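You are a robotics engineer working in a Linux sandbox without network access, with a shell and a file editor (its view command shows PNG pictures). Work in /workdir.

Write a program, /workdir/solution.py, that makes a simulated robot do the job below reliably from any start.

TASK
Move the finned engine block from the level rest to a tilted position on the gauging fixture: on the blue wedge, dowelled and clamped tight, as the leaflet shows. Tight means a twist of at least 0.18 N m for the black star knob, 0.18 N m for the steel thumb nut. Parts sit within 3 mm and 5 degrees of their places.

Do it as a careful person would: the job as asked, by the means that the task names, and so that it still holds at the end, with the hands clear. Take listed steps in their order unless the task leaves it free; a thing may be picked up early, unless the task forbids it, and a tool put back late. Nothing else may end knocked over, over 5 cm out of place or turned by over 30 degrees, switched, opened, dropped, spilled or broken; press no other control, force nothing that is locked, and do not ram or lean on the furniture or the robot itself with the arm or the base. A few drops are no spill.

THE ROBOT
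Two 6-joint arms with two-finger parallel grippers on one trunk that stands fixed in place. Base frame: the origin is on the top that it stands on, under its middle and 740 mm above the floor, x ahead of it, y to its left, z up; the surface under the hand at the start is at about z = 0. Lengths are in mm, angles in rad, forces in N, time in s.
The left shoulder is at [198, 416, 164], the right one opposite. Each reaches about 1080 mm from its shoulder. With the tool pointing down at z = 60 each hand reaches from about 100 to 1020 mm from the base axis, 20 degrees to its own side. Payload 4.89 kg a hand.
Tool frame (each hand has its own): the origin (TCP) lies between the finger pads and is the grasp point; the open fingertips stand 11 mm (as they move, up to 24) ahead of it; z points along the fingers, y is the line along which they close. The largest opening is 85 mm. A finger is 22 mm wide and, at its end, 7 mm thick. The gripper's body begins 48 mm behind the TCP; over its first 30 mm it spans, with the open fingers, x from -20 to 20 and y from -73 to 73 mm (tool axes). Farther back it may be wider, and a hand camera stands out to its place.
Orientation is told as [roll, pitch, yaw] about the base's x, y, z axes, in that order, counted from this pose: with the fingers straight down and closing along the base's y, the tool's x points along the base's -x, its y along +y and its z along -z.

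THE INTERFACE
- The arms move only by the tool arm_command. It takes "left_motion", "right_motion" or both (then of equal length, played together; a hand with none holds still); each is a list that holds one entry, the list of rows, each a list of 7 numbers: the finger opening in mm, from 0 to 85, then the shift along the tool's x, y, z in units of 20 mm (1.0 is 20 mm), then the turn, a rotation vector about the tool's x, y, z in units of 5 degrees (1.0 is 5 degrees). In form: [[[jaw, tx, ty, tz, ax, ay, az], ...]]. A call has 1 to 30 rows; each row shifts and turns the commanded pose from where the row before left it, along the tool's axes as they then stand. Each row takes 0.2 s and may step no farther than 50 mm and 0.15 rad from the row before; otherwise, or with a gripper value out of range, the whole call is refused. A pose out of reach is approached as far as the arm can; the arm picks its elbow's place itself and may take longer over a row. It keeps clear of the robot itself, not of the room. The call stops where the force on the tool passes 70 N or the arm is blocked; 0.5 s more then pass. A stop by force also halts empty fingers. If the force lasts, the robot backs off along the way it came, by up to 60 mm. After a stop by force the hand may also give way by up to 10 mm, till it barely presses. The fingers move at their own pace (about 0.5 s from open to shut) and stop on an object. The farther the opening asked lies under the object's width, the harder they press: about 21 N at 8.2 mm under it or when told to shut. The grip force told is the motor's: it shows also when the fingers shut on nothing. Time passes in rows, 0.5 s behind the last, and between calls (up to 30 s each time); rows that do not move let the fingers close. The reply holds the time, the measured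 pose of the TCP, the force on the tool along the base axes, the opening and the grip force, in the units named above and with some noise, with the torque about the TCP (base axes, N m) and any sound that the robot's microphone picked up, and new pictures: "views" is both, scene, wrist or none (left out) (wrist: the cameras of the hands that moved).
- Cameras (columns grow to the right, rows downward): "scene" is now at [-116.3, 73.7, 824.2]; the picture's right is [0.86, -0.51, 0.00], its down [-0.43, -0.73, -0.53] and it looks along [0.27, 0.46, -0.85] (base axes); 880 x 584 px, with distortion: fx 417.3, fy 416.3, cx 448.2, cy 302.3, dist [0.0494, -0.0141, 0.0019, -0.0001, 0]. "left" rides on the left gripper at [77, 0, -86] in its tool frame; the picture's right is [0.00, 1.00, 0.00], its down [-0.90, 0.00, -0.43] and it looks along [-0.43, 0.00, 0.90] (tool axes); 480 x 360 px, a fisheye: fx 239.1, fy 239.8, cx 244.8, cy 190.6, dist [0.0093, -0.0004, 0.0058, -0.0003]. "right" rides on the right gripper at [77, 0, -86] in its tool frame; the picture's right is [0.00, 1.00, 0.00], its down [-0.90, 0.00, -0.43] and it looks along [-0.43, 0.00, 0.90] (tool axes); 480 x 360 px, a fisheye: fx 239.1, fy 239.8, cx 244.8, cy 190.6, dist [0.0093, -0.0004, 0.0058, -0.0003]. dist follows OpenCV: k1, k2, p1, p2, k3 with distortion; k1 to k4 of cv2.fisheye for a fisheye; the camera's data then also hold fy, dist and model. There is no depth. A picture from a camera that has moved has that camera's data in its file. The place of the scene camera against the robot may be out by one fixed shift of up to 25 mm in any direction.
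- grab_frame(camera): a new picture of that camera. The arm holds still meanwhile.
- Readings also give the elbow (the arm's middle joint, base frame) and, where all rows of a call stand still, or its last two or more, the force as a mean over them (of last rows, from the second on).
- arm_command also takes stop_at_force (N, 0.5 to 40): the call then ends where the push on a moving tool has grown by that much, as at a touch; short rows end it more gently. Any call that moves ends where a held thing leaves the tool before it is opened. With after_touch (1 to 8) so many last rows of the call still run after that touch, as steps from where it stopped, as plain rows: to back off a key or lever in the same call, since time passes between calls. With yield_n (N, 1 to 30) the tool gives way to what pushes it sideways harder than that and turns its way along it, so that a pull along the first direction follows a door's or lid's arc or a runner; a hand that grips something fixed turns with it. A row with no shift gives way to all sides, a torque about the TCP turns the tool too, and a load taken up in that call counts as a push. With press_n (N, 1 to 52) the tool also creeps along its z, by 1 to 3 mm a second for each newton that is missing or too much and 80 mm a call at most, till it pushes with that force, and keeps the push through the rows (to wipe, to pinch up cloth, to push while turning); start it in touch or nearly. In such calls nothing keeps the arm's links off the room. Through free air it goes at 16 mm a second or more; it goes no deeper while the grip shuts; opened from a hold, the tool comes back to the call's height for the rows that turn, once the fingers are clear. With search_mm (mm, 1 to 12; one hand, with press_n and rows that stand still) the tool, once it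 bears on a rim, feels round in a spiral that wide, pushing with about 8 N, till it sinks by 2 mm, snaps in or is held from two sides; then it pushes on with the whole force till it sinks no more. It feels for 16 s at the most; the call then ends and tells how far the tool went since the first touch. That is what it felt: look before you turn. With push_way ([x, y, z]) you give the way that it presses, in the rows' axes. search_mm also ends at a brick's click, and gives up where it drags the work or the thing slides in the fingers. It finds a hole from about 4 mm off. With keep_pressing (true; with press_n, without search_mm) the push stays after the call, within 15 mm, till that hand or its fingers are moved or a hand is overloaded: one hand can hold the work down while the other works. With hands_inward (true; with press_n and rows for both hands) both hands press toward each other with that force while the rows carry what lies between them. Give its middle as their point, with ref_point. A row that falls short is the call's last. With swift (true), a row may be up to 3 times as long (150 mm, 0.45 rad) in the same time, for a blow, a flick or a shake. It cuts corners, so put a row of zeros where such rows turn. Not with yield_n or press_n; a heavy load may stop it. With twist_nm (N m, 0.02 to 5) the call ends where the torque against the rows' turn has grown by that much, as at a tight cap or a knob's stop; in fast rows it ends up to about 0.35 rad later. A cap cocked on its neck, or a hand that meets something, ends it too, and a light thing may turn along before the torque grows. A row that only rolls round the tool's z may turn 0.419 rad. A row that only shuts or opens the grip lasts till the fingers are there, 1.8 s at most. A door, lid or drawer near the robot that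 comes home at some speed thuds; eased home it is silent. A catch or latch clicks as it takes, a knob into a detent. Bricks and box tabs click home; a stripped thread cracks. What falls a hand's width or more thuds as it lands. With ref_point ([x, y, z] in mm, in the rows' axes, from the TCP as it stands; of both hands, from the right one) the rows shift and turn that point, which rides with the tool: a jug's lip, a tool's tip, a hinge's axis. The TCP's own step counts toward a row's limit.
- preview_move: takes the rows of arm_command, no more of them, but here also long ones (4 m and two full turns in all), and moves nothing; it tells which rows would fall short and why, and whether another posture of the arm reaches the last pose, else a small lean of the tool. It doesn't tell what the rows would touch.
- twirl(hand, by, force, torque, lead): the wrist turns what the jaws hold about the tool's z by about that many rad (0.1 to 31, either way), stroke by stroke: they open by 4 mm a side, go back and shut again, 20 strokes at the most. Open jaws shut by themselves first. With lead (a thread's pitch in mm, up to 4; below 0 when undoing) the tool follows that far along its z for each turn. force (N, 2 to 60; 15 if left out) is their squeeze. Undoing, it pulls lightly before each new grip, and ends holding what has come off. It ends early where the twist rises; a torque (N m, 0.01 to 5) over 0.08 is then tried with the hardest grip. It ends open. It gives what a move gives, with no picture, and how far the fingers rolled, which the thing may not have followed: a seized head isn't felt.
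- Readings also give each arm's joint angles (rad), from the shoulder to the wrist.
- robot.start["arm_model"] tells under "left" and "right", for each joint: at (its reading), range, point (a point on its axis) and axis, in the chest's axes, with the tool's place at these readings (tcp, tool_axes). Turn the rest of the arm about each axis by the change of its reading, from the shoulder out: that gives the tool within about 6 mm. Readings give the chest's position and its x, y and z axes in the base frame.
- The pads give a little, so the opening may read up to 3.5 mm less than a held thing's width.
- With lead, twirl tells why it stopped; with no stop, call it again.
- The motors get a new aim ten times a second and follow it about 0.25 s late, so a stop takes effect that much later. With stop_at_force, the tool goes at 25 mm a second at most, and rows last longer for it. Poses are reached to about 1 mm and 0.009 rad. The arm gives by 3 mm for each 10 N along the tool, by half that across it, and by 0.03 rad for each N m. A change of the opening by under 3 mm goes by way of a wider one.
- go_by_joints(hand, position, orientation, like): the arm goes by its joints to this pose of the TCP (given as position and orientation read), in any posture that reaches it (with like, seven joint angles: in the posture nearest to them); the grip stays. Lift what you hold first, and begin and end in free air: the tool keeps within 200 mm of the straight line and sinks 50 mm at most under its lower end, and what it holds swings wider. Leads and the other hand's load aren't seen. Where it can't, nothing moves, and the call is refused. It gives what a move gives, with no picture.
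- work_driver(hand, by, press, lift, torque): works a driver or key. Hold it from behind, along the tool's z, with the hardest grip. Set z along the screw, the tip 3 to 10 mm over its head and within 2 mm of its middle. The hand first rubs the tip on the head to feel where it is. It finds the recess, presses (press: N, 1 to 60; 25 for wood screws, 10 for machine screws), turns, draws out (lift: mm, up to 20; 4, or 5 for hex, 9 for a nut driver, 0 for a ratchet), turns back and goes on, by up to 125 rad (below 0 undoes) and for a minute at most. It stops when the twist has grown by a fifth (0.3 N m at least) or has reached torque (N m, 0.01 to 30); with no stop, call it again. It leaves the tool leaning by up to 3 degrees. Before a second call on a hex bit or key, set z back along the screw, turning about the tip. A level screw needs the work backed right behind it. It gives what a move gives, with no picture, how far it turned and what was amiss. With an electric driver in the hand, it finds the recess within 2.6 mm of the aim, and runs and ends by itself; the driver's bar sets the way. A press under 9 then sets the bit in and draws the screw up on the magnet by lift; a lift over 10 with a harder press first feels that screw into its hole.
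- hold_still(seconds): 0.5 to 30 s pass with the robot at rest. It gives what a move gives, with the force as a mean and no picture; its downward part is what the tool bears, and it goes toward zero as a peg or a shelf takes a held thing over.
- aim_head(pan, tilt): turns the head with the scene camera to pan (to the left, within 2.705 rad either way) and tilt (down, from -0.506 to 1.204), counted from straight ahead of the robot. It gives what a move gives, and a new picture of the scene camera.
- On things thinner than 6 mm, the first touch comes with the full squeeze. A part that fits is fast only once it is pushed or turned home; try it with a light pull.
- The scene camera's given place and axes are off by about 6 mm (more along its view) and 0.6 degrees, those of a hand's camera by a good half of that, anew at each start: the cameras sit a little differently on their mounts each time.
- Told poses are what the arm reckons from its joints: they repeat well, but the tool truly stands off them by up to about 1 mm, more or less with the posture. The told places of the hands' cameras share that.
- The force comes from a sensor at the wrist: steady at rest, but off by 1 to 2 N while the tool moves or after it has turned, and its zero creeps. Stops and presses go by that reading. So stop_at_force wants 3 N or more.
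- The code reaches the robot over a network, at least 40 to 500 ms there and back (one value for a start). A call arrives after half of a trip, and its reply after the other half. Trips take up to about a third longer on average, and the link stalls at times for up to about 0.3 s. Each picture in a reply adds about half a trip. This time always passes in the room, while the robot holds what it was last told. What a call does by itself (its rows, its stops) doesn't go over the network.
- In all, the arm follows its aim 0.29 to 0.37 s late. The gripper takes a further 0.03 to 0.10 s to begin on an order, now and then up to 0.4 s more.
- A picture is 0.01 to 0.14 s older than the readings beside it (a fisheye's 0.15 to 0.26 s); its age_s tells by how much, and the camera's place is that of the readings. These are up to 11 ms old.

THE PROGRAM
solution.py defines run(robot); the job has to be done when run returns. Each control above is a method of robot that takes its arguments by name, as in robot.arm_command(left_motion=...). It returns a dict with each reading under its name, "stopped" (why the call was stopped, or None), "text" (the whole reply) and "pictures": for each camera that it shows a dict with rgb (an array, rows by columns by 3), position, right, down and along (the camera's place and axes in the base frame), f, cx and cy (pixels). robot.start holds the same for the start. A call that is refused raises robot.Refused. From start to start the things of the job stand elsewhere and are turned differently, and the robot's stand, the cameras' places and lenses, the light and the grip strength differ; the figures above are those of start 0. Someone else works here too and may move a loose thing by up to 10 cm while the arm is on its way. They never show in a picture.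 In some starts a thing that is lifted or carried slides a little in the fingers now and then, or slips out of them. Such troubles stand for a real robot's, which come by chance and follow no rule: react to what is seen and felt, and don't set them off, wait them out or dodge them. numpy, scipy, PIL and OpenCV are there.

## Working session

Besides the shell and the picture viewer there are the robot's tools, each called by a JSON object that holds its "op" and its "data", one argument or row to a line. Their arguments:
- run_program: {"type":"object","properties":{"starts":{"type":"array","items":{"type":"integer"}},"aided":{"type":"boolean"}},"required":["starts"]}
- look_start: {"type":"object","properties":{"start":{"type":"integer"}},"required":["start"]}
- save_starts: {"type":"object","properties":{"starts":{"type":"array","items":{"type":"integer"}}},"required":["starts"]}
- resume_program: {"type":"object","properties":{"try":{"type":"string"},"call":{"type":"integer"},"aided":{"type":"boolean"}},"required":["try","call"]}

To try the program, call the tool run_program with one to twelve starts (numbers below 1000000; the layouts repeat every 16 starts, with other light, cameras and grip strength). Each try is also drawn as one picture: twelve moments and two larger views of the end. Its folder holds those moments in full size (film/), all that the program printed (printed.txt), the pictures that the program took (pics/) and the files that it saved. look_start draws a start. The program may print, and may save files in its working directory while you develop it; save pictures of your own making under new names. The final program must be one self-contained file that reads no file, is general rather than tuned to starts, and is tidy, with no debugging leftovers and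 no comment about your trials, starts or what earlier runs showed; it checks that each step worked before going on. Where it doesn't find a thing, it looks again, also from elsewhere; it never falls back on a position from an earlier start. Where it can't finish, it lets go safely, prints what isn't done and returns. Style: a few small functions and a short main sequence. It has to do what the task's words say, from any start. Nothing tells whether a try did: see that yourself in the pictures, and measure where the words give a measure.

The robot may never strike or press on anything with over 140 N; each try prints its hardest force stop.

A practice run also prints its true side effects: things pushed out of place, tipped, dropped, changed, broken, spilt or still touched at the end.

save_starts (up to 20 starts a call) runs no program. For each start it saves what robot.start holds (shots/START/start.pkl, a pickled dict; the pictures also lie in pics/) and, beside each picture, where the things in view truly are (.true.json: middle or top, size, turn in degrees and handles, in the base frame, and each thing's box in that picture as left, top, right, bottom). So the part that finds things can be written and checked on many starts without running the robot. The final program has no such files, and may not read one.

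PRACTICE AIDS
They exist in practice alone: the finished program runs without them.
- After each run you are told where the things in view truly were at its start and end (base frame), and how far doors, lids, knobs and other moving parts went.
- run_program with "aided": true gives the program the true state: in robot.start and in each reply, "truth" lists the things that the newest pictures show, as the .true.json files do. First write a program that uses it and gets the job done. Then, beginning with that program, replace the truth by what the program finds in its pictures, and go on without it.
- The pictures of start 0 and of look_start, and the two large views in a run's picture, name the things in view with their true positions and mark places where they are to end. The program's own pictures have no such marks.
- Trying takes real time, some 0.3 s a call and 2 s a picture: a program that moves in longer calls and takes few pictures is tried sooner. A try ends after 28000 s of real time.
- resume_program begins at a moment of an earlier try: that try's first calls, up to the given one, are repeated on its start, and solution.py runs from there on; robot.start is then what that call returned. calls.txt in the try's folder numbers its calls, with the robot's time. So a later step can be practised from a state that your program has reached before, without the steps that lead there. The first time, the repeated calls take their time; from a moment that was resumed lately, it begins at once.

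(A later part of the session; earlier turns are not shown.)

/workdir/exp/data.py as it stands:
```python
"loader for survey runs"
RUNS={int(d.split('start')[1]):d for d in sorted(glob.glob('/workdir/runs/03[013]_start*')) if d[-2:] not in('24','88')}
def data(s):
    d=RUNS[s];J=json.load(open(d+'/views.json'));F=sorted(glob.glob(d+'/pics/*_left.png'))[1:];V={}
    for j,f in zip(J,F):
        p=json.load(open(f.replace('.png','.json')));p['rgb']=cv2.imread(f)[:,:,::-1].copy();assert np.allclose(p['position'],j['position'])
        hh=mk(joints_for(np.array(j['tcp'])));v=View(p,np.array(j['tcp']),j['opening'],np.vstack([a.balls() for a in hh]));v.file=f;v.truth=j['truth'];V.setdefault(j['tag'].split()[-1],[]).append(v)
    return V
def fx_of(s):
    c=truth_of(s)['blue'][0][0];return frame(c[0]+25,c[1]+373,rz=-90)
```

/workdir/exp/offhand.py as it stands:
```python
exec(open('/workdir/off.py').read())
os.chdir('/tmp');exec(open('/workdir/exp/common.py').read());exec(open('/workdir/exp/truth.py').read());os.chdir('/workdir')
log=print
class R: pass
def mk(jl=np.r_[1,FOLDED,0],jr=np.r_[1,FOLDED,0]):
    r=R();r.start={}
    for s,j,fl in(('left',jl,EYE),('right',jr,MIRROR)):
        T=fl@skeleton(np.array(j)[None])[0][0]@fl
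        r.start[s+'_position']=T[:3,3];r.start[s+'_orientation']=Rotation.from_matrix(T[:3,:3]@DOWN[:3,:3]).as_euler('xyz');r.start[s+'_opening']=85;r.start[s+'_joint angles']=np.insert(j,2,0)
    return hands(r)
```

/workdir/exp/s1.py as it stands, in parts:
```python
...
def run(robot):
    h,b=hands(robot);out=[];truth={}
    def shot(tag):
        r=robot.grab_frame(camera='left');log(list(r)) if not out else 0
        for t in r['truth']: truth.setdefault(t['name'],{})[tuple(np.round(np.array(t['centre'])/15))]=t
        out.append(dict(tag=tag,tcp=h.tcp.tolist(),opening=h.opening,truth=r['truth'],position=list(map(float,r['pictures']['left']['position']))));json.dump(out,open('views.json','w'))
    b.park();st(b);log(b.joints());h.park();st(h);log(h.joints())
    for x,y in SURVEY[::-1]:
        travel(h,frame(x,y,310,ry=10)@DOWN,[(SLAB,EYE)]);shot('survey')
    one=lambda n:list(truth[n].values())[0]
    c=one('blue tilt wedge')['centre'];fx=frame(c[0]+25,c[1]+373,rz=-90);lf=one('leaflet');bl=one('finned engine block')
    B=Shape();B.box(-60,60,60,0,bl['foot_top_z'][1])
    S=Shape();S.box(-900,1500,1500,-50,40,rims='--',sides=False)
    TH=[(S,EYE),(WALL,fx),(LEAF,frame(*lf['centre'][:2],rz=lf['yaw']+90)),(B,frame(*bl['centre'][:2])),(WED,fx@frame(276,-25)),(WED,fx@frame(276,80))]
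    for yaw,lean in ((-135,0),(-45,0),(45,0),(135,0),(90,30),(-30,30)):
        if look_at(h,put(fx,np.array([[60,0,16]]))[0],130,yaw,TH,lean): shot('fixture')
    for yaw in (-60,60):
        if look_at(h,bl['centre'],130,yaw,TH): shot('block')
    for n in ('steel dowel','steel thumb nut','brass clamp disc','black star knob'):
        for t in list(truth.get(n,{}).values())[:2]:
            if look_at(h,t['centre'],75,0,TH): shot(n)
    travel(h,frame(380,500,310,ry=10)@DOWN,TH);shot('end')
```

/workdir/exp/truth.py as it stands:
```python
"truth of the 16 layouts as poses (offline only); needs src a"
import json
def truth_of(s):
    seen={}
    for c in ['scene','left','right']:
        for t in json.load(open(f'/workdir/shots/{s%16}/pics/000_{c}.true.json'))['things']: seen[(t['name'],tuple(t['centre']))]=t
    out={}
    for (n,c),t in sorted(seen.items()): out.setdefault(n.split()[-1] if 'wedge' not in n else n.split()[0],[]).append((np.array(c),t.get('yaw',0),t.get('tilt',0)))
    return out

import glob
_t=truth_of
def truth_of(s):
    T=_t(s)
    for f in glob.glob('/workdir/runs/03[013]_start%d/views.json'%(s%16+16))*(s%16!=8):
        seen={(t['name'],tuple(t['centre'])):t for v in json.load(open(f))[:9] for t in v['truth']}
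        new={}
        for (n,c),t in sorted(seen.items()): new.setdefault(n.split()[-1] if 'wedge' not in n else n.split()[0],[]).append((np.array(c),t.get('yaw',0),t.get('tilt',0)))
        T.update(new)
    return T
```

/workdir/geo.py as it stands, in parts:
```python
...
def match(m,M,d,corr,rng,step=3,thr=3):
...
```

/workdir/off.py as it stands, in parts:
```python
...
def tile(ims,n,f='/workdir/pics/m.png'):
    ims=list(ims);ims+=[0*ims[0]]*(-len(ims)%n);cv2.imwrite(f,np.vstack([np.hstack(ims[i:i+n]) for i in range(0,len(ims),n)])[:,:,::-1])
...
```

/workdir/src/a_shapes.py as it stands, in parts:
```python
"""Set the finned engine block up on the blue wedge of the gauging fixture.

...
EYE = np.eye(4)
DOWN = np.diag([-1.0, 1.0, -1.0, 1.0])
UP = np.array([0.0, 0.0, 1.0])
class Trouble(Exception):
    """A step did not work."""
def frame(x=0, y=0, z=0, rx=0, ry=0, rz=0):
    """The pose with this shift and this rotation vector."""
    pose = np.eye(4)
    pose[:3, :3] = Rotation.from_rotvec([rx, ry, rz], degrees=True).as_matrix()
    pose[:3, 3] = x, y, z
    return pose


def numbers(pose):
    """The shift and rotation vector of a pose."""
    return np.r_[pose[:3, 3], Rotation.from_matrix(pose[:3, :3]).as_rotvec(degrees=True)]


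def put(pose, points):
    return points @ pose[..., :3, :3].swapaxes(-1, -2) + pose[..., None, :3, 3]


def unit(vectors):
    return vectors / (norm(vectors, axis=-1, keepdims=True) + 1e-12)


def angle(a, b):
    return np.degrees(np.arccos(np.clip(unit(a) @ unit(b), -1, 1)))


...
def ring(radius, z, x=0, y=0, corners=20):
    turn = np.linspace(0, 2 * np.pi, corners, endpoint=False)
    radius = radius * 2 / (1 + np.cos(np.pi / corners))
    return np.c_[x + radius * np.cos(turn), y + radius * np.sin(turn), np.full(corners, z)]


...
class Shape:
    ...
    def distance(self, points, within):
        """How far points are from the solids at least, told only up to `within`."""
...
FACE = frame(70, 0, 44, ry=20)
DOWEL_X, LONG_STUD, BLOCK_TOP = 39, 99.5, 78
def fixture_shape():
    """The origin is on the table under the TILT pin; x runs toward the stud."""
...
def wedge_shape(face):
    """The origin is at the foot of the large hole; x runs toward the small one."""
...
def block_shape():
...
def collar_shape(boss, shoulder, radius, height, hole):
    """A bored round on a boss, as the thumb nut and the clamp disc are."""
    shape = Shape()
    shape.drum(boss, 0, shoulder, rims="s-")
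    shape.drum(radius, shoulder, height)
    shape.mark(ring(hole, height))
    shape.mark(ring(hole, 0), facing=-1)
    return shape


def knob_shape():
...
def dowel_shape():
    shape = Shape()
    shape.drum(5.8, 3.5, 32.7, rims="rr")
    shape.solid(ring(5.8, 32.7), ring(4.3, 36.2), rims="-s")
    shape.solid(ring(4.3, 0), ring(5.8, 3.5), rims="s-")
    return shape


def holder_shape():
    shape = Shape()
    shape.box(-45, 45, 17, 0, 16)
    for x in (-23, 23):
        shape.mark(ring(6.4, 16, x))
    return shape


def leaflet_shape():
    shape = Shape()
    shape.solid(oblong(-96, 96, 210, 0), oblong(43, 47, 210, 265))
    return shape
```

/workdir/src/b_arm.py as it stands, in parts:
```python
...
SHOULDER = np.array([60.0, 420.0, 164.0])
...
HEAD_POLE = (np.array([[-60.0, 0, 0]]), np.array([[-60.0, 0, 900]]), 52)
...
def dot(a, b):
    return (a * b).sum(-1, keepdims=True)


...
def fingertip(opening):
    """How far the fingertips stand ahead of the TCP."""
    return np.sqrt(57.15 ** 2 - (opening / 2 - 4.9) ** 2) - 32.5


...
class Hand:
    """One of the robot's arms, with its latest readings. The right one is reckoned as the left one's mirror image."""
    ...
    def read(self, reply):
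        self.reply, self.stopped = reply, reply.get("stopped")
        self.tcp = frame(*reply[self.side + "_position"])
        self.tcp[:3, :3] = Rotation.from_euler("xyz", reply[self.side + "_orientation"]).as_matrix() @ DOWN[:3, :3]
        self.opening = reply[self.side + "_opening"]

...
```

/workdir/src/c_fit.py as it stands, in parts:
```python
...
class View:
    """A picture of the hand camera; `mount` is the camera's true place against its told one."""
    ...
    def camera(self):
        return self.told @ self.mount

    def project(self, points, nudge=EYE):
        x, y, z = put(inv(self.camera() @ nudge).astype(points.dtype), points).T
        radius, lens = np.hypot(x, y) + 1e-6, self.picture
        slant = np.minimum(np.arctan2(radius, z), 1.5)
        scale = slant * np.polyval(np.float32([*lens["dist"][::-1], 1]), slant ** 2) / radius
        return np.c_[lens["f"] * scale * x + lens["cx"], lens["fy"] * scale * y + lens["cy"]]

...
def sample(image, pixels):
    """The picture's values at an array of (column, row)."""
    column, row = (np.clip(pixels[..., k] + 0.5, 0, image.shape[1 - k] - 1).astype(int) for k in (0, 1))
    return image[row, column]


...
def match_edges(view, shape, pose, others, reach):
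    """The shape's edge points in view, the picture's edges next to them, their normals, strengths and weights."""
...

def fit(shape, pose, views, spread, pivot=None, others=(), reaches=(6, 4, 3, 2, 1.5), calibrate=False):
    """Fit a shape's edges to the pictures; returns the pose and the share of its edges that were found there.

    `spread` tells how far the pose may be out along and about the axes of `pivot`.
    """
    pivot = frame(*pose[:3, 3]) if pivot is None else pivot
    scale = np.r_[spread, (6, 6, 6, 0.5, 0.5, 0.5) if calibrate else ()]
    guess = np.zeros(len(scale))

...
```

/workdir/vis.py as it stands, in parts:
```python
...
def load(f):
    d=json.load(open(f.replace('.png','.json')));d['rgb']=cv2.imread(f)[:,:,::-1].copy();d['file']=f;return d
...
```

View /workdir/pics/m.png

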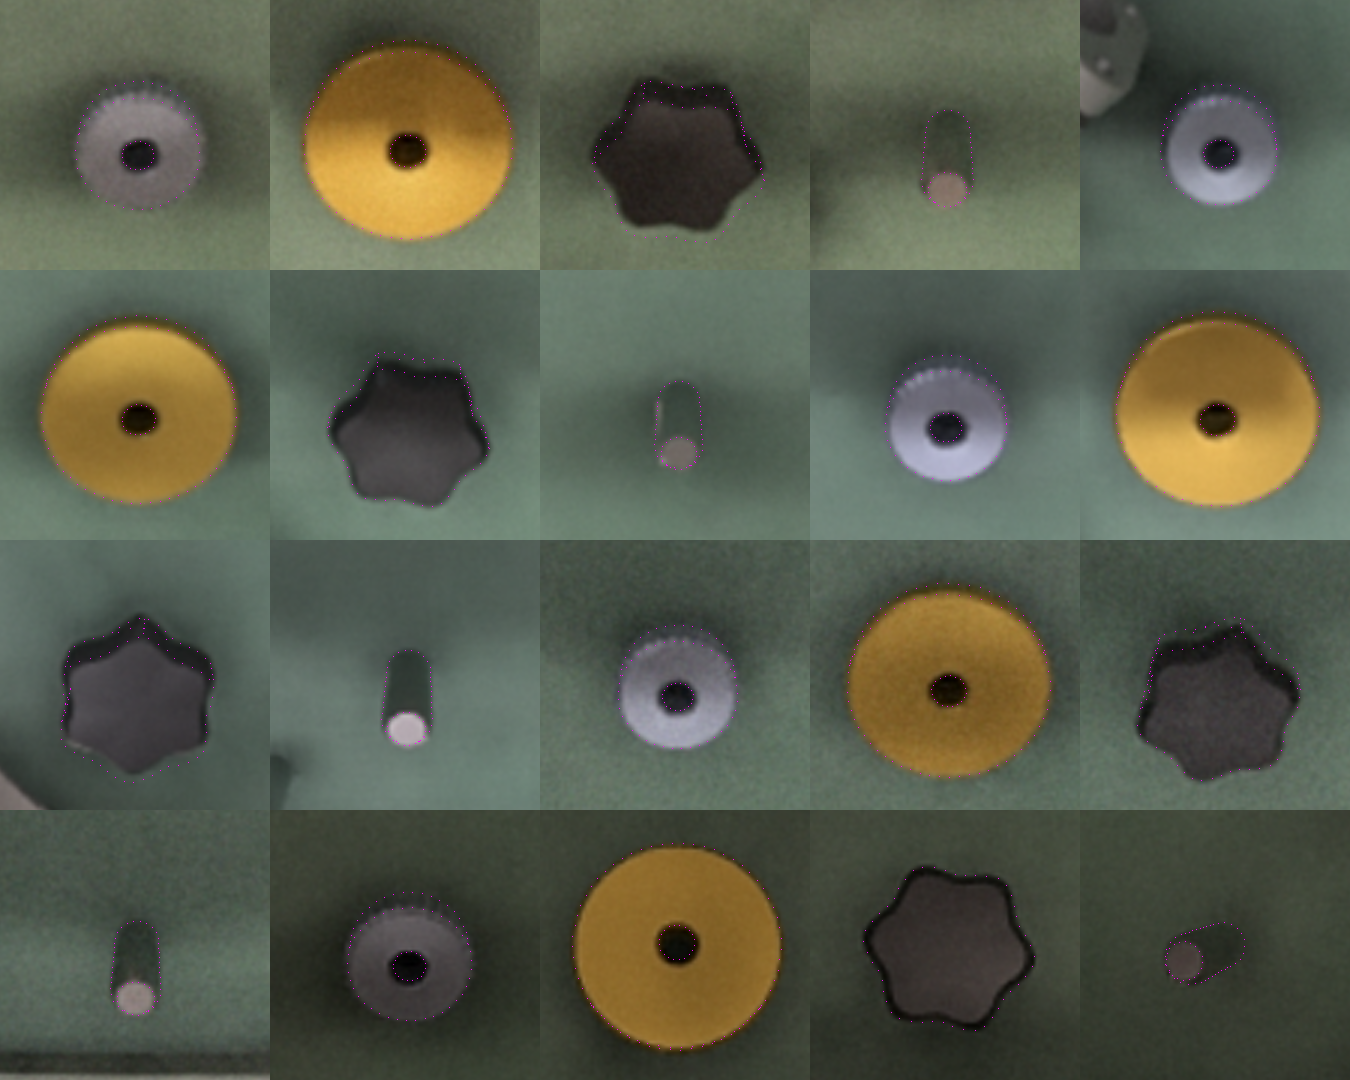

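```bash
cd /workdir; python3 - <<'E'
p='/workdir/src/c_fit.py';s=open(p).read()
a=s.index('def fit(')
s=s[:a]+'''def fit(shape, pose, views, spread, others=(), axes=EYE, reaches=(6, 4, 3, 2, 1.5), calibrate=False):
    """Fit a shape's edges to the pictures; returns the pose and the share of its edges that were found there.

    `spread` tells how far its middle may be out along and about the `axes`. Blur may make it look a little wider
    or narrower than it is. With `calibrate`, the camera's mount is fitted too.
    """
    middle = shape.middle()
    pivot = frame(*put(pose, middle[None])[0]) @ frame(0, 0, 0, *numbers(axes)[3:])
    scale = np.r_[spread, 0.4, (6, 6, 6, 0.5, 0.5, 0.5) if calibrate else ()]
    guess = np.zeros(len(scale))

    def placed(guess):
        values = guess * scale
        return pivot @ frame(*values[:6]) @ inv(pivot) @ pose, values[6], frame(*values[7:])

    def misses(guess):
        moved, growth, nudge = placed(guess)
        return np.concatenate([
            dot(view.project(put(moved, points + growth * unit(points - middle) * [1, 1, 0]), nudge) - found, normals)[:, 0]
            for view, (points, found, normals, *_) in zip(views, matches)])

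    for reach in reaches:
        matches = [match_edges(view, shape, placed(guess)[0], others, reach) for view in views]
        strength, miss = np.concatenate([match[3] for match in matches]), misses(guess)
        slopes = np.transpose([(misses(guess + 1e-3 * one) - miss) / 1e-3 for one in np.eye(len(guess))])
        step = 0 * guess
        for tolerance in np.geomspace(reach, reach / 4, 8):
            weight = strength / (1 + ((miss + slopes @ step) / tolerance) ** 2) ** 2
            step = -np.linalg.solve(slopes.T * weight @ slopes + np.eye(len(guess)), slopes.T * weight @ miss + guess)
        guess = guess + step
        if calibrate:
            View.mount, guess[7:] = View.mount @ placed(guess)[2], 0
    return placed(guess)[0], strength @ (abs(misses(guess)) < 0.8) / max(sum(match[4].sum() for match in matches), 8)


'''
open(p,'w').write(s)
E
cat > src/d_parts.py <<'E'
# ---------------------------------------------------------------- the parts and their grips

GREY, BRASS, BLUE, RED = range(4)
ROUND = [frame(rz=turn) for turn in range(0, 360, 15)]
HALF_TURN = [EYE, frame(rz=180)]
LEANS = (0, 10, -10, 20, -20, 30, -30, 40, -40, 50, -50)


@dataclass(eq=False)
class Kind:
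    """A sort of thing.

    It covers a circle `core` wide however it lies. `rests` are its ways to lie on a level surface, upright first;
    `turns` leave it fitting the same and `spins` are the yaws at which it looks different. `width` lies between
    the fingers, `sink` is how far it slides onto its seat, and `thread` how far it is then screwed down.
    """
    name: str
    shape: Shape
    colour: int = GREY
    core: float = 40
    rests: tuple = (EYE,)
    turns: tuple = (EYE,)
    spins: tuple = (0,)
    width: float = 0
    sink: float = 0
    thread: float = 0
    grips: list = field(default_factory=list)

    def add_grips(self, axis, low, reach, leans=LEANS, cost=0):
        """Add (cost, tool pose) for grips that close along the y of `axis` and lean about it.

        The pads end `low` up its z and reach at most `reach` across it.
        """
        for lean in leans:
            half = 11 * np.sqrt(2) * np.sin(np.radians(45 + abs(lean)))
            pad = axis @ frame(np.sign(lean) * max(0, half - reach), 0, low + half, ry=lean)
            self.grips.append((cost + (lean / 18) ** 2 + (lean < 0), pad @ DOWN @ frame(z=11 - fingertip(self.width))))


@dataclass(eq=False)
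class Part:
    """A thing on the bench. `seat` is in the fixture's frame; `guesses` are the poses that it may have."""
    kind: Kind
    seat: np.ndarray = None
    pose: np.ndarray = None
    guesses: list = field(default_factory=list)
    fitted: bool = False


def resting(shape, **turn):
    """The pose in which a shape, so turned, stands on the plane with its middle over the origin."""
    pose = frame(**turn) @ frame(*-shape.middle())
    return frame(z=-put(pose, np.vstack(shape.corners))[:, 2].min()) @ pose


def round_kind(name, shape, tilt=90, **facts):
    return Kind(name, shape, rests=(EYE, resting(shape, ry=tilt), resting(shape, ry=180)), turns=ROUND, **facts)


FIXTURE = Kind("fixture", fixture_shape())
LEAFLET = Kind("leaflet", leaflet_shape())
HOLDER = Kind("dowel holder", holder_shape(), core=20, spins=range(0, 180, 6))
RED_WEDGE = Kind("red wedge", wedge_shape(frame(70, 0, 36, ry=10)), RED, rests=(frame(-82),), spins=range(0, 360, 4))
WEDGE = Kind("blue wedge", wedge_shape(FACE), BLUE, rests=(frame(-82),), spins=range(0, 360, 4), width=8, sink=21)
NUT = round_kind("thumb nut", collar_shape(9, 8, 14.3, 18.3, 3.7), core=10, width=29, sink=13, thread=8)
DISC = round_kind("clamp disc", collar_shape(18.5, 6.5, 24.7, 14.8, 4.2), colour=BRASS, core=10, width=49.5, sink=26.5)
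KNOB = round_kind("star knob", knob_shape(), 68, core=16, spins=(0, 20, 40), width=37, sink=11.5, thread=8)
DOWEL = round_kind("dowel", dowel_shape(), core=4, width=12, sink=12)
DOWEL.rests, DOWEL.turns = DOWEL.rests[:2], ROUND + [frame(z=36, rx=180) @ turn for turn in ROUND]
BLOCK = Kind("engine block", block_shape(), turns=HALF_TURN, spins=range(0, 180, 6), width=55.6, sink=LONG_STUD)
BLOCK.rests = [resting(BLOCK.shape, **turn) for turn in ({}, {"rx": 90}, {"ry": 72}, {"rx": 180})]

for quarter in (90, -90):
    WEDGE.add_grips(FACE @ frame(rz=quarter), 51, 16, (20, -20, 30, -30))
for quarter in (0, 90):
    BLOCK.add_grips(frame(rz=quarter), 42, 16)
    BLOCK.add_grips(frame(z=BLOCK_TOP, rx=180) @ frame(rz=quarter), 8, 16, (40, -40, 50, -50), cost=5)
for round_part, low, top in ((NUT, 5.5, 18.3), (DISC, 7, 14.8), (KNOB, 13, 27.3)):
    round_part.add_grips(EYE, low, 12)
    round_part.add_grips(frame(z=top, rx=180), 2.5, 12, (40, -40, 50, -50), cost=5)
DOWEL.add_grips(EYE, 21, 16)
DOWEL.add_grips(EYE, 14, 3.5, (50, -50, 60, -60, 70, -70))


E
cat > src/e_find.py <<'E'
# ---------------------------------------------------------------- finding things

CELL = 4
CELLS = np.stack(np.meshgrid(np.arange(0.0, 800, CELL), np.arange(-480.0, 1240, CELL), 0, indexing="ij"), -1)[:, :, 0]
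CEILING = np.clip(90 + 1.4 * (CELLS[..., 0] - 260), 90, 280)
TINTS = np.array([[0.1, 0.08], [0.3, -0.5], [-0.11, 0.49], [0.78, 0.04]])
WOBBLES = [frame(rx=tilt * np.cos(way), ry=tilt * np.sin(way)) for tilt in (11, 22) for way in np.arange(8) * np.pi / 4]
LEVEL, LOOSE = (4, 4, 0.3, 0.1, 0.1, 8), (4, 4, 4, 6, 6, 6)


class Clues:
    """What one picture shows that is neither bare bench nor a thing already recognised."""

    def __init__(self, view, bench_tint):
        tint = view.tint - bench_tint
        self.view, self.grain, self.open = view, view.grain.copy(), view.free > 0
        self.bare = self.open & (norm(tint, axis=2) < 0.06) & (abs(view.grain) < 0.2)
        self.colour = np.where(self.bare, -1, norm(tint[:, :, None] - TINTS, axis=3).argmin(2))

    def silhouette(self, shape, pose):
        mask = np.zeros_like(self.view.free)
        for corners in shape.corners:
            rim = put(pose, np.linspace(corners, corners[:, None], 7).reshape(-1, 3) if len(corners) < 9 else corners)
            cv2.fillConvexPoly(mask, cv2.convexHull(self.view.project(rim).round().astype(np.int32)), 1)
        return mask

    def strike_out(self, shape, pose):
        mask = cv2.dilate(self.silhouette(shape, pose), np.ones((5, 5), np.uint8)) > 0
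        self.grain[mask], self.open[mask] = 0, False

    def see_through(self, shape, pose):
        """Strike out only the edges and the plain top of a thing that others may stand on."""
        inside, brightness = self.silhouette(shape, pose) * self.view.free > 0, self.view.image.mean(2)
        if inside.any():
            self.colour[inside & (abs(brightness - np.median(brightness[inside])) < 0.2) & (abs(self.grain) < 0.2)] = -1
        mask = np.zeros_like(self.view.free)
        for pixel in self.view.outline(shape, pose)[1].round().astype(int):
            cv2.circle(mask, pixel, 3, 1, -1)
        self.grain[mask > 0], self.open[mask > 0] = 0, False

    def agreement(self, shape, pose, shifts):
        """How well the picture's edges run along the shape's, for each small shift of it."""
        outline = self.view.outline(shape, pose)
        points, pixels, normals, weights = (column[::len(outline[0]) // 80 + 1] for column in outline)
        points = put(pose, points)
        slopes = self.view.project((points + np.eye(3)[:, None]).reshape(-1, 3)).reshape(3, -1) - pixels.ravel()
        moved = pixels + (shifts @ slopes).reshape(len(shifts), -1, 2)
        return (sample(self.grain, moved) @ (weights * (normals @ [1, -1j]) ** 2)).real / max(weights.sum(), 8)


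def clues_in(views):
    """The bench's tint is the commonest one in the pictures."""
    tints = np.vstack([view.tint[view.free > 0][::20] for view in views])
    middle = np.median(tints, 0)
    for _ in range(10):
        middle = tints[norm(tints - middle, axis=1) < 0.07].mean(0)
    return [Clues(view, middle) for view in views]


def carve(clues):
    """How high things may stand over each cell: up to where some picture shows bare bench behind."""
    heights, taken = 0 * CEILING, CEILING > 0
    for z in range(4, 280, 8):
        for clue in clues:
            taken[taken] = ~sample(clue.bare, clue.view.project(np.float32(CELLS[taken] + z * UP)))
        taken &= z < CEILING
        heights[taken] = z + 4
    return heights


def vote(clues, points, colours):
    """For a map of points, the share of the pictures that show something of these colours there."""
    seen = ayes = 0
    for clue in clues:
        pixels = clue.view.project(np.float32(points.reshape(-1, 3)))
        counts = sample(clue.open, pixels)
        seen, ayes = seen + counts, ayes + (counts & np.isin(sample(clue.colour, pixels), colours))
    return np.float32(ayes / np.maximum(seen, 1)).reshape(points.shape[:2])


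def steepest(clues, point, count=4):
    """The pictures that show a point from the steepest."""
    around = point + ring(25, 0, corners=4)
    clues = [clue for clue in clues if sample(clue.view.free, clue.view.project(around)).all()]
    return sorted(clues, key=lambda clue: angle(clue.view.camera()[:3, 3] - point, UP))[:count]


def search(shape, attitudes, spots, clues):
    """For each patch of the spots and each attitude, the best score and pose; the best of all first."""
    found = []
    patches = np.unique(spots[:, :2] // 64, axis=0, return_inverse=True)[1].ravel()
    for patch in (spots[patches == k] for k in np.unique(patches)):
        middle = patch.mean(0)
        near = steepest(clues, middle)
        for attitude in attitudes if near else ():
            scores = sum(clue.agreement(shape, frame(*middle) @ attitude, patch - middle) for clue in near) / max(len(near), 2)
            found.append((scores.max(), frame(*patch[scores.argmax()]) @ attitude))
    return sorted(found, key=lambda one: -one[0])


def around(point, reach, step, lifts=(0,)):
    offsets = np.arange(-reach, reach + 1, step)
    return point + np.stack(np.meshgrid(offsets, offsets, lifts), -1).reshape(-1, 3)


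def centre(shape, pose):
    return put(pose, shape.middle()[None])[0]


def find_oblong(inside, outside, length, width):
    """The pose, up to a half turn, of the oblong that best covers `inside` and has `outside` round it."""
    size, best = int(norm(inside.shape)), (-np.inf, None)
    box = np.array([length, width]) // CELL // 2 * 2 + 1
    for yaw in np.arange(0, 180, 1.5):
        place = frame(*np.array(inside.shape) / 2, rz=yaw) @ frame(-size / 2, -size / 2)
        within, without = (cv2.warpAffine(np.float32(mask.T), place[:2, [0, 1, 3]], (size, size), flags=cv2.WARP_INVERSE_MAP)
                           for mask in (inside, outside))
        rim = cv2.boxFilter(without, -1, box + 8, normalize=False) - cv2.boxFilter(without, -1, box, normalize=False)
        _, score, _, at = cv2.minMaxLoc(2 * cv2.blur(within, box) + rim / np.float32(np.prod(box + 8) - np.prod(box)))
        if score > best[0]:
            best = score, frame(*CELLS[0, 0] + CELL * (place @ frame(*at))[:3, 3], rz=yaw)
    return best[1]


def find_large(kind, oblong_pose, views, clues, **how):
    """Fit a large thing whose outline is roughly known; returns its pose and the share of its edges found."""
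    attitudes = [frame(rz=numbers(oblong_pose)[5] + half + turn) @ resting(kind.shape) for half in (0, 180) for turn in (-2, 0, 2)]
    rough = search(kind.shape, attitudes, around(oblong_pose[:3, 3], 16, 2), clues)
    if not rough:
        raise Trouble(f"the {kind.name} is not in view")
    return fit(kind.shape, rough[0][1], views, (5, 5, 0.5, 0.1, 0.1, 1), reaches=(8, 6, 4, 3, 2, 1.5), **how)


def find_part(kind, clues, ground, allowed):
    """The score of the likeliest place for a part, and its best pose there for each way that it may rest."""
    found = []
    for rest in kind.rests:
        votes = vote(clues, ground + centre(kind.shape, rest), [kind.colour])
        spots = ground[allowed & (cv2.blur(votes, (int(kind.core / CELL),) * 2) > 0.55)]
        if kind.core < 30:
            spots = (spots[:, None] + around(0, 1, 2)).reshape(-1, 3)
        yaws = kind.spins if abs(rest[2, 2]) > 0.99 else range(0, 360, 15 if kind.core < 30 else 6)
        found.append(search(kind.shape, [frame(rz=yaw) @ rest for yaw in yaws], spots, clues))
    ranked = sorted((one for ones in found for one in ones), key=lambda one: -one[0])
    if not ranked:
        return 0, []
    return ranked[0][0], ranked
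E
cat > /tmp/t5.py <<'E'
import os;os.environ['SRC']='abcde'
exec(open('/workdir/off.py').read());exec(open('/workdir/exp/truth.py').read())
exec(open('/workdir/exp/offhand.py').read().split('log=print')[1]);exec(open('/workdir/exp/data.py').read())
def hands(robot):
    h,b=Hand(robot,'left'),Hand(robot,'right');h.other,b.other=b,h;return h,b
import pickle;M=pickle.load(open('/workdir/exp/mounts.pkl','rb'))
ims=[]
for s in list(RUNS)[int(sys.argv[1])::2]:
    V=data(s)['survey'];View.mount=EYE;T=truth_of(s);t0=time.time()
    C=clues_in(V);Hh=carve(C)
    f,sh=find_large(FIXTURE,find_oblong(Hh>0,Hh==0,406,126),V,C,calibrate=True)
    Hh=carve(C);near=norm(CELLS-f[:3,3],axis=2)<480
    lf,sl=find_large(LEAFLET,find_oblong((Hh>60)&near,Hh==0,200,426),V,C)
    print(s,'fixture %.2f'%sh,numbers(inv(fx_of(s))@f),'leaf %.2f'%sl,numbers(inv(frame(*T['leaflet'][0][0][:2],rz=T['leaflet'][0][1]+90))@lf),'%.0fs'%(time.time()-t0))
    G=CELLS.copy()
    for z in (16,24): G[(FIXTURE.shape.distance(put(inv(f),CELLS.reshape(-1,3)+(z-1)*UP),5)<0).reshape(G.shape[:2]),2]=z
    for c in C: c.see_through(FIXTURE.shape,f);c.strike_out(LEAFLET.shape,lf)
    b=np.uint8(vote(C,G+8*UP,range(4))>.55);n,lab,stats,_=cv2.connectedComponentsWithStats(b)
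    big=(stats[:,4]*16>25000);big[0]=False;ok=~big[lab]
    ims.append(np.dstack([b*255,ok*b*255,np.uint8(Hh*.9)]).astype(np.uint8))
    o=''
    for kind,key in ((WEDGE,'blue'),(RED_WEDGE,'red'),(DISC,'disc'),(BLOCK,'block'),(HOLDER,'holder'),(NUT,'nut'),(KNOB,'knob'),(DOWEL,'dowel'),(DOWEL,'dowel')):
        t0=time.time();_,R=find_part(kind,C,G,ok);D=[]
        for sc,p in R:
            c=centre(kind.shape,p)
            if all(norm(c[:2]-d[1][:2])>25 for d in D): D.append((sc,c,min(norm(c[:2]-t[0][:2]) for t in T[key]),p[2,2],p))
            if len(D)==2: break
        o+='  %s %.0fs '%(key,time.time()-t0)+' '.join('%.2f%s'%(sc,'(ok%.0f u%.0f)'%(e,u) if e<22 else '(%d,%d)'%tuple(c[:2])) for sc,c,e,u,_ in D)
        for c in C if D else (): c.strike_out(kind.shape,D[0][4])
    print(o,flush=True)
tile(ims,3,'/workdir/pics/m%s.png'%sys.argv[1])
E
python3 /tmp/t5.py 0 > /tmp/o0 2>&1 & python3 /tmp/t5.py 1 > /tmp/o1 2>&1; wait; cat /tmp/o0 /tmp/o1
```

```text
16 fixture 0.69 [ 2.81 -0.12 -0.01 -0.01 -0.04  0.06] leaf 0.84 [-0.21 -3.27  2.01 -0.07  0.13 -0.23] 2s
  blue 0s   red 0s   disc 1s 0.80(ok1 u1) 0.05(201,857)  block 95s 0.25(ok3 u1) 0.24(8,16)  holder 28s 0.61(ok1 u1) 0.26(325,-245)  nut 27s 0.65(ok3 u1) 0.39(409,651)  knob 20s 0.51(ok3 u1) 0.22(1,45)  dowel 15s 0.49(ok3 u1) 0.45(ok2 u1)  dowel 5s 0.45(ok2 u1) 0.21(245,743)
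Traceback (most recent call last):
  File "/tmp/t5.py", line 9, in <module>
    V=data(s)['survey'];View.mount=EYE;T=truth_of(s);t0=time.time()
      ~~~~^^^
  File "<string>", line 7, in data
  File "<string>", line 4, in mk
TypeError: 'list' object is not callable
17 fixture 0.77 [ 0.73 -2.14 -0.04 -0.   -0.03  0.1 ] leaf 0.86 [-1.91 -0.73  1.51  0.02  0.09  0.04] 2s
  blue 0s   red 0s   disc 1s 0.82(ok2 u1) 0.03(239,505)  block 81s 0.24(15,8) 0.22(460,-340)  holder 18s 0.59(ok3 u1) 0.27(263,-245)  nut 22s 0.39(153,909) 0.27(403,259)  knob 27s 0.20(691,1117) 0.19(639,-187)  dowel 15s 0.46(ok2 u1) 0.40(ok1 u1)  dowel 19s 0.40(ok1 u1) 0.20(639,-191)
Traceback (most recent call last):
  File "/tmp/t5.py", line 9, in <module>
    V=data(s)['survey'];View.mount=EYE;T=truth_of(s);t0=time.time()
      ~~~~^^^
  File "<string>", line 7, in data
  File "<string>", line 4, in mk
TypeError: 'list' object is not callable
```

View /workdir/pics/m0.png

```text
The path /workdir/pics/m0.png does not exist. Please provide a valid path.
```

```bash
cd /workdir; sed -i 's/_,R=find_part/_,RR=find_part/; s/for sc,p in R:/for sc,p in RR:/' /tmp/t5.py; sed 's/for kind,key in ((WEDGE.*$/for kind,key in ():/; s/\[int(sys.argv\[1\])::2\]/[:12:2]/' /tmp/t5.py > /tmp/t5b.py; python3 /tmp/t5b.py 0
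```

```text
16 fixture 0.69 [ 2.81 -0.12 -0.01 -0.01 -0.04  0.06] leaf 0.84 [-0.21 -3.27  2.01 -0.07  0.13 -0.23] 2s

18 fixture 0.81 [ 2.25 -2.99 -0.02 -0.   -0.04  0.05] leaf 0.82 [-2.48 -2.73  1.75 -0.1   0.14  0.05] 2s

20 fixture 0.75 [-2.64 -6.56 -0.05  0.   -0.14 -0.07] leaf 0.82 [-6.42  1.85  1.58 -0.07  0.13  0.33] 2s

26 fixture 0.79 [ 1.46  0.77 -0.05 -0.02 -0.1   0.  ] leaf 0.86 [ 2.07 -1.88  0.97 -0.06  0.07  0.32] 2s

28 fixture 0.77 [-1.87 -2.71 -0.01  0.01 -0.02  0.11] leaf 0.91 [-2.25  1.95  1.9   0.03  0.12  0.4 ] 2s

21 fixture 0.72 [-2.13 -2.86 -0.04  0.01 -0.12  0.02] leaf 0.84 [-2.39  1.15  0.72 -0.01  0.07  0.1 ] 2s
```

View /workdir/pics/m0.png

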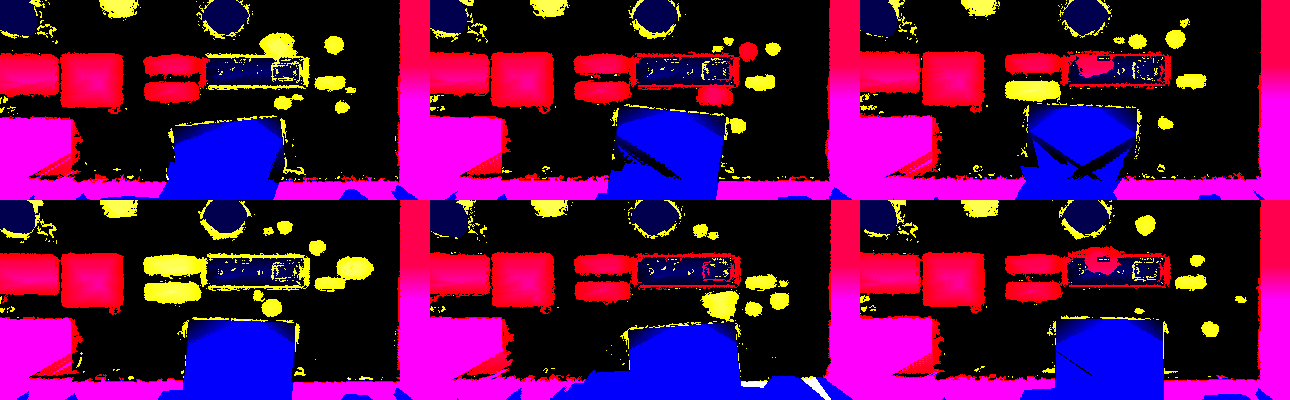

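```bash
cd /workdir; python3 - <<'E'
p='/workdir/src/e_find.py';s=open(p).read()
s=s.replace('''    patches = np.unique(spots[:, :2] // 64, axis=0, return_inverse=True)[1].ravel()
    for patch in (spots[patches == k] for k in np.unique(patches)):
        middle = patch.mean(0)
''','''    while len(spots):
        close = norm(spots - spots[0], axis=1) < 90
        patch, spots, middle = spots[close], spots[~close], spots[close].mean(0)
''')
a=s.index('def find_part')
s=s[:a]+'''def small_places(clues, ground):
    """The cells away from the robot's feet and from things far larger than a part."""
    busy = np.uint8(cv2.blur(vote(clues, ground + 8 * UP, range(len(TINTS))), (3, 3)) > 0.4)
    large = cv2.dilate(cv2.erode(busy, np.ones((29, 29), np.uint8)), np.ones((33, 33), np.uint8))
    return (large == 0) & (norm(ground[..., None, :2] - FEET, axis=-1).min(-1) > 95)


def find_part(kind, clues, ground, allowed, doubted):
    """The poses that a part may have at its likeliest place, one for each way to rest; none if it is not seen."""
    found = []
    for rest in kind.rests:
        votes = vote(clues, ground + UP * min(25, centre(kind.shape, rest)[2]), [kind.colour])
        spots = ground[allowed & (cv2.blur(votes, (int(kind.core / CELL),) * 2) > 0.55 + kind.core / 200)]
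        if kind.core < 20:
            spots = (spots[:, None] + around(0, 1, 2)).reshape(-1, 3)
        yaws = kind.spins if abs(rest[2, 2]) > 0.99 else range(0, 360, 15 if kind.core < 20 else 6)
        found.append(search(kind.shape, [frame(rz=yaw) @ rest for yaw in yaws], spots, clues))
    ranked = sorted((one for ones in found for one in ones), key=lambda one: -one[0])
    return 0, ranked
'''
s=s.replace("LEVEL, LOOSE","FEET = np.array([SHOULDER[:2], SHOULDER[:2] * [1, -1], HEAD_POLE[0][0, :2]])\nLEVEL, LOOSE")
open(p,'w').write(s)
p='/tmp/t5.py';s=open(p).read()
s=s.replace("big=(stats[:,4]*16>25000);big[0]=False;ok=~big[lab]","ok=small_places(C,G)").replace("find_part(kind,C,G,ok)","find_part(kind,C,G,ok,[])").replace("print(s,'fixture","0 and print(s,'fixture").replace("o=''","o=str(s)")
open(p,'w').write(s)
E
export OMP_NUM_THREADS=1 OPENBLAS_NUM_THREADS=1; python3 /tmp/t5.py 0 > /tmp/o0 2>&1 & python3 /tmp/t5.py 1 > /tmp/o1 2>&1; wait; cat /tmp/o0 /tmp/o1
```

```text
16  blue 1s 0.60(ok13 u1) 0.12(263,291)  red 1s 0.62(ok6 u1) 0.32(364,243)  disc 0s 0.80(ok1 u1) 0.02(241,501)  block 6s 0.28(ok10 u1) 0.22(768,-92)  holder 1s 0.56(ok4 u1) 0.29(756,-124)  nut 3s 0.65(ok3 u1) 0.39(409,651)  knob 2s 0.50(ok3 u1) 0.19(43,37)  dowel 2s 0.49(ok3 u1) 0.46(ok2 u1)  dowel 2s 0.46(ok2 u1) 0.22(41,35)
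18  blue 1s 0.58(ok14 u1) 0.12(256,295)  red 1s 0.59(ok8 u1) 0.29(360,255)  disc 0s 0.85(ok3 u1) 0.02(239,477)  block 6s 0.50(ok4 u1) 0.18(388,624)  holder 1s 0.61(ok4 u1) 0.30(752,1024)  nut 2s 0.73(ok5 u1) 0.35(497,745)  knob 2s 0.50(ok4 u1) 0.20(39,35)  dowel 2s 0.44(ok4 u1) 0.27(739,1049)  dowel 2s 0.42(ok4 u1) 0.27(739,1049)
20  blue 1s 0.57(ok19 u1) 0.22(255,140)  red 1s 0.59(ok11 u1) 0.31(356,239)  disc 0s 0.83(ok8 u1)  block 6s 0.23(ok11 u1) 0.15(264,432)  holder 1s 0.61(ok7 u1) 0.26(324,816)  nut 2s 0.65(ok6 u1) 0.35(161,625)  knob 2s 0.49(ok8 u1) 0.17(45,-1)  dowel 2s 0.48(ok6 u1) 0.45(ok7 u1)  dowel 2s 0.45(ok7 u1) 0.21(33,41)
26  blue 1s 0.59(ok13 u1) 0.12(260,287)  red 1s 0.58(ok6 u1) 0.32(364,251)  disc 0s 0.75(ok3 u1)  block 4s 0.50(ok2 u1) 0.18(272,960)  holder 1s 0.59(ok2 u1) 0.33(756,1020)  nut 2s 0.65(ok1 u1) 0.37(185,785)  knob 2s 0.50(ok2 u1) 0.17(765,1069)  dowel 2s 0.43(ok2 u1) 0.32(ok3 u0)  dowel 2s 0.32(ok3 u0) 0.22(741,975)
28  blue 1s 0.57(ok18 u1) 0.19(256,127)  red 1s 0.61(ok10 u1) 0.34(360,235)  disc 0s 0.81(ok4 u1)  block 5s 0.45(ok3 u0) 0.16(404,652)  holder 1s 0.58(ok4 u1) 0.23(436,-36)  nut 2s 0.63(ok5 u1) 0.40(433,813)  knob 2s 0.49(ok5 u1) 0.18(41,37)  dowel 2s 0.49(ok3 u1) 0.42(ok2 u1)  dowel 2s 0.42(ok2 u1) 0.29(737,53)
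21  blue 1s 0.55(ok18 u1) 0.19(260,127)  red 1s 0.61(ok10 u1) 0.34(360,243)  disc 0s 0.78(ok4 u1) 0.03(239,481)  block 5s 0.17(328,832) 0.16(ok17 u-1)  holder 1s 0.22(436,-36) 0.21(748,1028)  nut 2s 0.66(ok4 u1) 0.42(515,925)  knob 2s 0.50(ok6 u1) 0.20(271,511)  dowel 2s 0.43(ok4 u1) 0.40(ok4 u1)  dowel 2s 0.40(ok4 u1) 0.26(735,1069)
17  blue 1s 0.56(ok18 u1) 0.21(259,243)  red 1s 0.59(ok10 u1) 0.33(363,239)  disc 0s 0.83(ok2 u1) 0.03(239,505)  block 5s 0.39(ok3 u0) 0.21(760,868)  holder 1s 0.59(ok2 u1) 0.25(768,36)  nut 2s 0.77(ok3 u1) 0.39(153,909)  knob 2s 0.52(ok1 u1) 0.20(47,-25)  dowel 3s 0.46(ok2 u1) 0.40(ok1 u1)  dowel 3s 0.40(ok1 u1) 0.26(739,63)
19  blue 1s 0.57(ok13 u1) 0.20(259,243)  red 1s 0.63(ok6 u1) 0.32(363,243)  disc 0s 0.79(ok3 u1)  block 6s 0.28(704,-320) 0.20(36,-4)  holder 1s 0.53(ok4 u1) 0.17(40,12)  nut 3s 0.73(ok1 u1) 0.37(83,717)  knob 2s 0.48(ok3 u1) 0.18(43,23)  dowel 3s 0.42(ok1 u1) 0.42(ok2 u1)  dowel 3s 0.42(ok2 u1) 0.20(39,33)
22  blue 1s 0.56(ok9 u1) 0.19(211,132)  red 1s 0.62(ok2 u1) 0.16(315,279)  disc 0s 0.84(ok6 u1) 0.10(101,777)  block 7s 0.39(ok4 u0) 0.22(36,-7)  holder 1s 0.54(ok4 u1) 0.23(704,1044)  nut 3s 0.60(ok6 u1) 0.38(301,845)  knob 2s 0.51(ok5 u1) 0.22(53,-7)  dowel 3s 0.44(ok4 u1) 0.44(ok5 u1)  dowel 3s 0.44(ok5 u1) 0.28(691,-165)
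27  blue 1s 0.56(ok15 u1) 0.19(251,243)  red 1s 0.60(ok9 u1) 0.33(355,235)  disc 0s 0.77(ok11 u1) 0.02(231,501)  block 6s 0.24(740,-56) 0.19(ok7 u1)  holder 1s 0.52(ok13 u1) 0.20(320,880)  nut 2s 0.71(ok10 u1) 0.41(307,945)  knob 2s 0.49(ok11 u1) 0.18(361,423)  dowel 2s 0.42(ok9 u1) 0.40(ok12 u1)  dowel 2s 0.40(ok12 u1) 0.25(357,511)
31  blue 1s 0.54(ok5 u1) 0.16(263,-132)  red 1s 0.57(ok3 u1) 0.31(364,-168)  disc 0s 0.74(ok9 u1) 0.09(129,235)  block 4s 0.21(36,-12) 0.13(24,47)  holder 1s 0.15(444,-452) 0.15(476,496)  nut 2s 0.59(ok9 u1) 0.39(471,481)  knob 2s 0.54(ok8 u1) 0.13(357,-379)  dowel 2s 0.48(ok9 u1) 0.43(ok10 u1)  dowel 2s 0.43(ok10 u1) 0.17(743,-341)
```

```bash
cd /workdir; python3 - <<'E'
p='/workdir/src/e_find.py';s=open(p).read()
s=s.replace('''        return (sample(self.grain, moved) @ (weights * (normals @ [1, -1j]) ** 2)).real / max(weights.sum(), 8)
''','''        along = (sample(self.grain, moved) @ (weights * (normals @ [1, -1j]) ** 2)).real
        return along / np.maximum(sample(self.open, moved) @ weights, max(0.75 * weights.sum(), 8))
''')
a=s.index('def small_places')
s=s[:a]+'''def small_places(clues, ground):
    """The cells away from the robot's feet and from things far larger than a part."""
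    busy = np.uint8(cv2.blur(vote(clues, ground + 8 * UP, range(len(TINTS))), (3, 3)) > 0.4)
    large = cv2.dilate(cv2.erode(busy, np.ones((39, 39), np.uint8)), np.ones((43, 43), np.uint8))
    return (large == 0) & (norm(ground[..., None, :2] - FEET, axis=-1) > FEET_RADII).all(-1)


def tilted(shape, found, clues):
    """Search on from the best level poses, for a large part that leans on something."""
    results = []
    for _, pose in found[:8]:
        middle = centre(shape, pose)
        attitudes = [wobble @ frame(*-middle) @ pose for wobble in WOBBLES]
        results += search(shape, attitudes, around(middle, 15, 3, (-6, -2, 2, 6, 10)), clues)
    return sorted(results, key=lambda one: -one[0])


def find_part(kind, clues, ground, allowed, doubted):
    """The poses that a part may have at its likeliest place, one for each way to rest; none if it is not seen."""
    found = []
    for rest in kind.rests:
        votes = vote(clues, ground + UP * min(25, centre(kind.shape, rest)[2]), [kind.colour])
        spots = ground[allowed & (cv2.blur(votes, (int(kind.core / CELL),) * 2) > 0.55)]
        if kind.core < 20:
            spots = (spots[:, None] + around(0, 1, 2)).reshape(-1, 3)
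        yaws = kind.spins if abs(rest[2, 2]) > 0.99 else range(0, 360, 15 if kind.core < 20 else 6)
        found.append(search(kind.shape, [frame(rz=yaw) @ rest for yaw in yaws], spots, clues))
    if kind.core > 20:
        found += [tilted(kind.shape, ones, clues) for ones in found[:1]]
    ranked = sorted((one for ones in found for one in ones), key=lambda one: -one[0])
    return 0, ranked
'''
s=s.replace("LEVEL, LOOSE","FEET_RADII = (85, 120, 130)\nLEVEL, LOOSE").replace("norm(spots - spots[0], axis=1) < 90","norm(spots - spots[0], axis=1) < 100")
open(p,'w').write(s)
p='/tmp/t5.py';s=open(p).read()
s=s.replace("    Hh=carve(C);near","    D=data(s);f,sh=fit(FIXTURE.shape,f,V+D['fixture'],(5,5,.5,.1,.1,1),reaches=(12,8,6,4,3,2,1.5,1.5),calibrate=True);M[s]=View.mount,f;print(s,'%.2f'%sh,numbers(inv(fx_of(s))@f),numbers(View.mount))\n    Hh=carve(C);near")
s=s.replace("ok=small_places(C,G)","wall=CELLS[(Hh==0).sum(1)>60][-1,0,0];ok=small_places(C,G)&(G[...,0]<wall-20)").replace("o=str(s)","o='%d wall %d'%(s,wall)")
s=s.replace("(DISC,'disc'),(BLOCK,'block'),(HOLDER,'holder'),(NUT,'nut'),(KNOB,'knob'),(DOWEL,'dowel'),(DOWEL,'dowel'))","(DISC,'disc'),(BLOCK,'block'),(HOLDER,'holder'))").replace("u%.0f)","u%.2f)")
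open(p,'w').write(s)
E
export OMP_NUM_THREADS=1 OPENBLAS_NUM_THREADS=1; python3 /tmp/t5.py 0 > /tmp/o0 2>&1 & python3 /tmp/t5.py 1 > /tmp/o1 2>&1; wait; cat /tmp/o0 /tmp/o1 | sed 's/ blue.*disc 0s/ /'
```

```text
16 0.71 [ 1.34 -0.18  0.34 -0.09 -0.03  0.05] [ 1.37 -0.85  4.18 -0.12  0.02 -0.09]
16 wall 724   0.81(ok1 u1.00) 0.03(241,489)  block 9s 0.52(ok1 u0.98) 0.20(604,-164)  holder 1s 0.50(ok4 u1.00) 0.20(440,-44)
18 0.79 [ 0.8   0.46 -0.02 -0.04  0.02 -0.02] [ 2.93  0.05 -0.25 -0.36 -0.33  0.26]
18 wall 724   0.85(ok0 u1.00) 0.01(239,475)  block 9s 0.53(ok2 u1.00) 0.18(356,656)  holder 1s 0.58(ok2 u1.00) 0.23(504,720)
20 0.73 [-1.22  0.35 -0.37  0.01 -0.06 -0.07] [-0.09  3.52  3.99 -0.38  0.01 -0.06]
20 wall 724   0.82(ok1 u1.00)  block 8s 0.34(ok2 u0.98) 0.20(252,488)  holder 1s 0.53(ok2 u1.00) 0.21(436,-36)
26 0.78 [ 0.91  1.29  0.24 -0.04 -0.01 -0.  ] [-0.97  2.18 -6.97  0.16 -0.08  0.3 ]
26 wall 728   0.81(ok1 u1.00)  block 9s 0.47(ok2 u1.00) 0.23(600,-160)  holder 1s 0.62(ok2 u1.00) 0.24(440,-44)
28 0.76 [-0.99  1.12 -0.51 -0.05  0.02  0.07] [-2.15  2.09  1.07 -0.25  0.29 -0.26]
28 wall 724   0.82(ok1 u1.00) 0.04(245,507)  block 9s 0.46(ok1 u0.00) 0.20(588,-160)  holder 1s 0.57(ok2 u1.00) 0.22(440,-36)
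21 0.69 [ 0.11 -1.61 -0.76 -0.01 -0.11 -0.  ] [-1.04 -0.93 -1.25 -0.21 -0.1  -0.14]
21 wall 720   0.77(ok2 u1.00)  block 9s 0.36(ok4 u0.98) 0.19(ok22 u0.31)  holder 1s 0.63(ok2 u1.00) 0.25(436,-40)
17 0.77 [ 0.15  1.17 -0.26 -0.07  0.    0.08] [ 0.13  2.39 -7.2  -0.14 -0.01  0.24]
17 wall 724   0.82(ok2 u1.00)  block 8s 0.40(ok1 u0.00) 0.22(604,-160)  holder 1s 0.59(ok2 u1.00) 0.25(440,-44)
19 0.69 [ 1.27  1.12 -0.49 -0.04  0.01  0.03] [ 0.34 -0.07 -0.41 -0.14  0.14 -0.36]
19 wall 724   0.79(ok2 u1.00)  block 9s 0.23(604,-160) 0.22(ok0 u0.98)  holder 1s 0.57(ok2 u1.00) 0.22(440,-40)
22 0.81 [ 0.17  1.14 -0.52 -0.05 -0.04 -0.03] [ 1.04  2.93 -4.14  0.12  0.25  0.32]
22 wall 676   0.85(ok2 u1.00) 0.09(101,781)  block 10s 0.39(ok1 u0.00) 0.23(432,736)  holder 1s 0.54(ok1 u1.00) 0.28(276,652)
27 0.70 [-0.53 -0.76 -0.05  0.03 -0.08 -0.02] [ 3.08  6.03  6.07 -0.05  0.3  -0.05]
27 wall 720   0.78(ok1 u1.00)  block 7s 0.44(ok2 u0.93) 0.27(628,-160)  holder 1s 0.47(ok4 u1.00) 0.21(272,724)
31 0.78 [ 1.52  0.25 -0.16 -0.01  0.    0.05] [ 2.43 -2.09 -3.63 -0.17  0.28  0.08]
31 wall 716   0.75(ok3 u1.00) 0.11(127,241)  block 6s 0.54(ok1 u0.98) 0.23(124,480)  holder 1s 0.45(ok2 u1.00) 0.18(304,412)
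```

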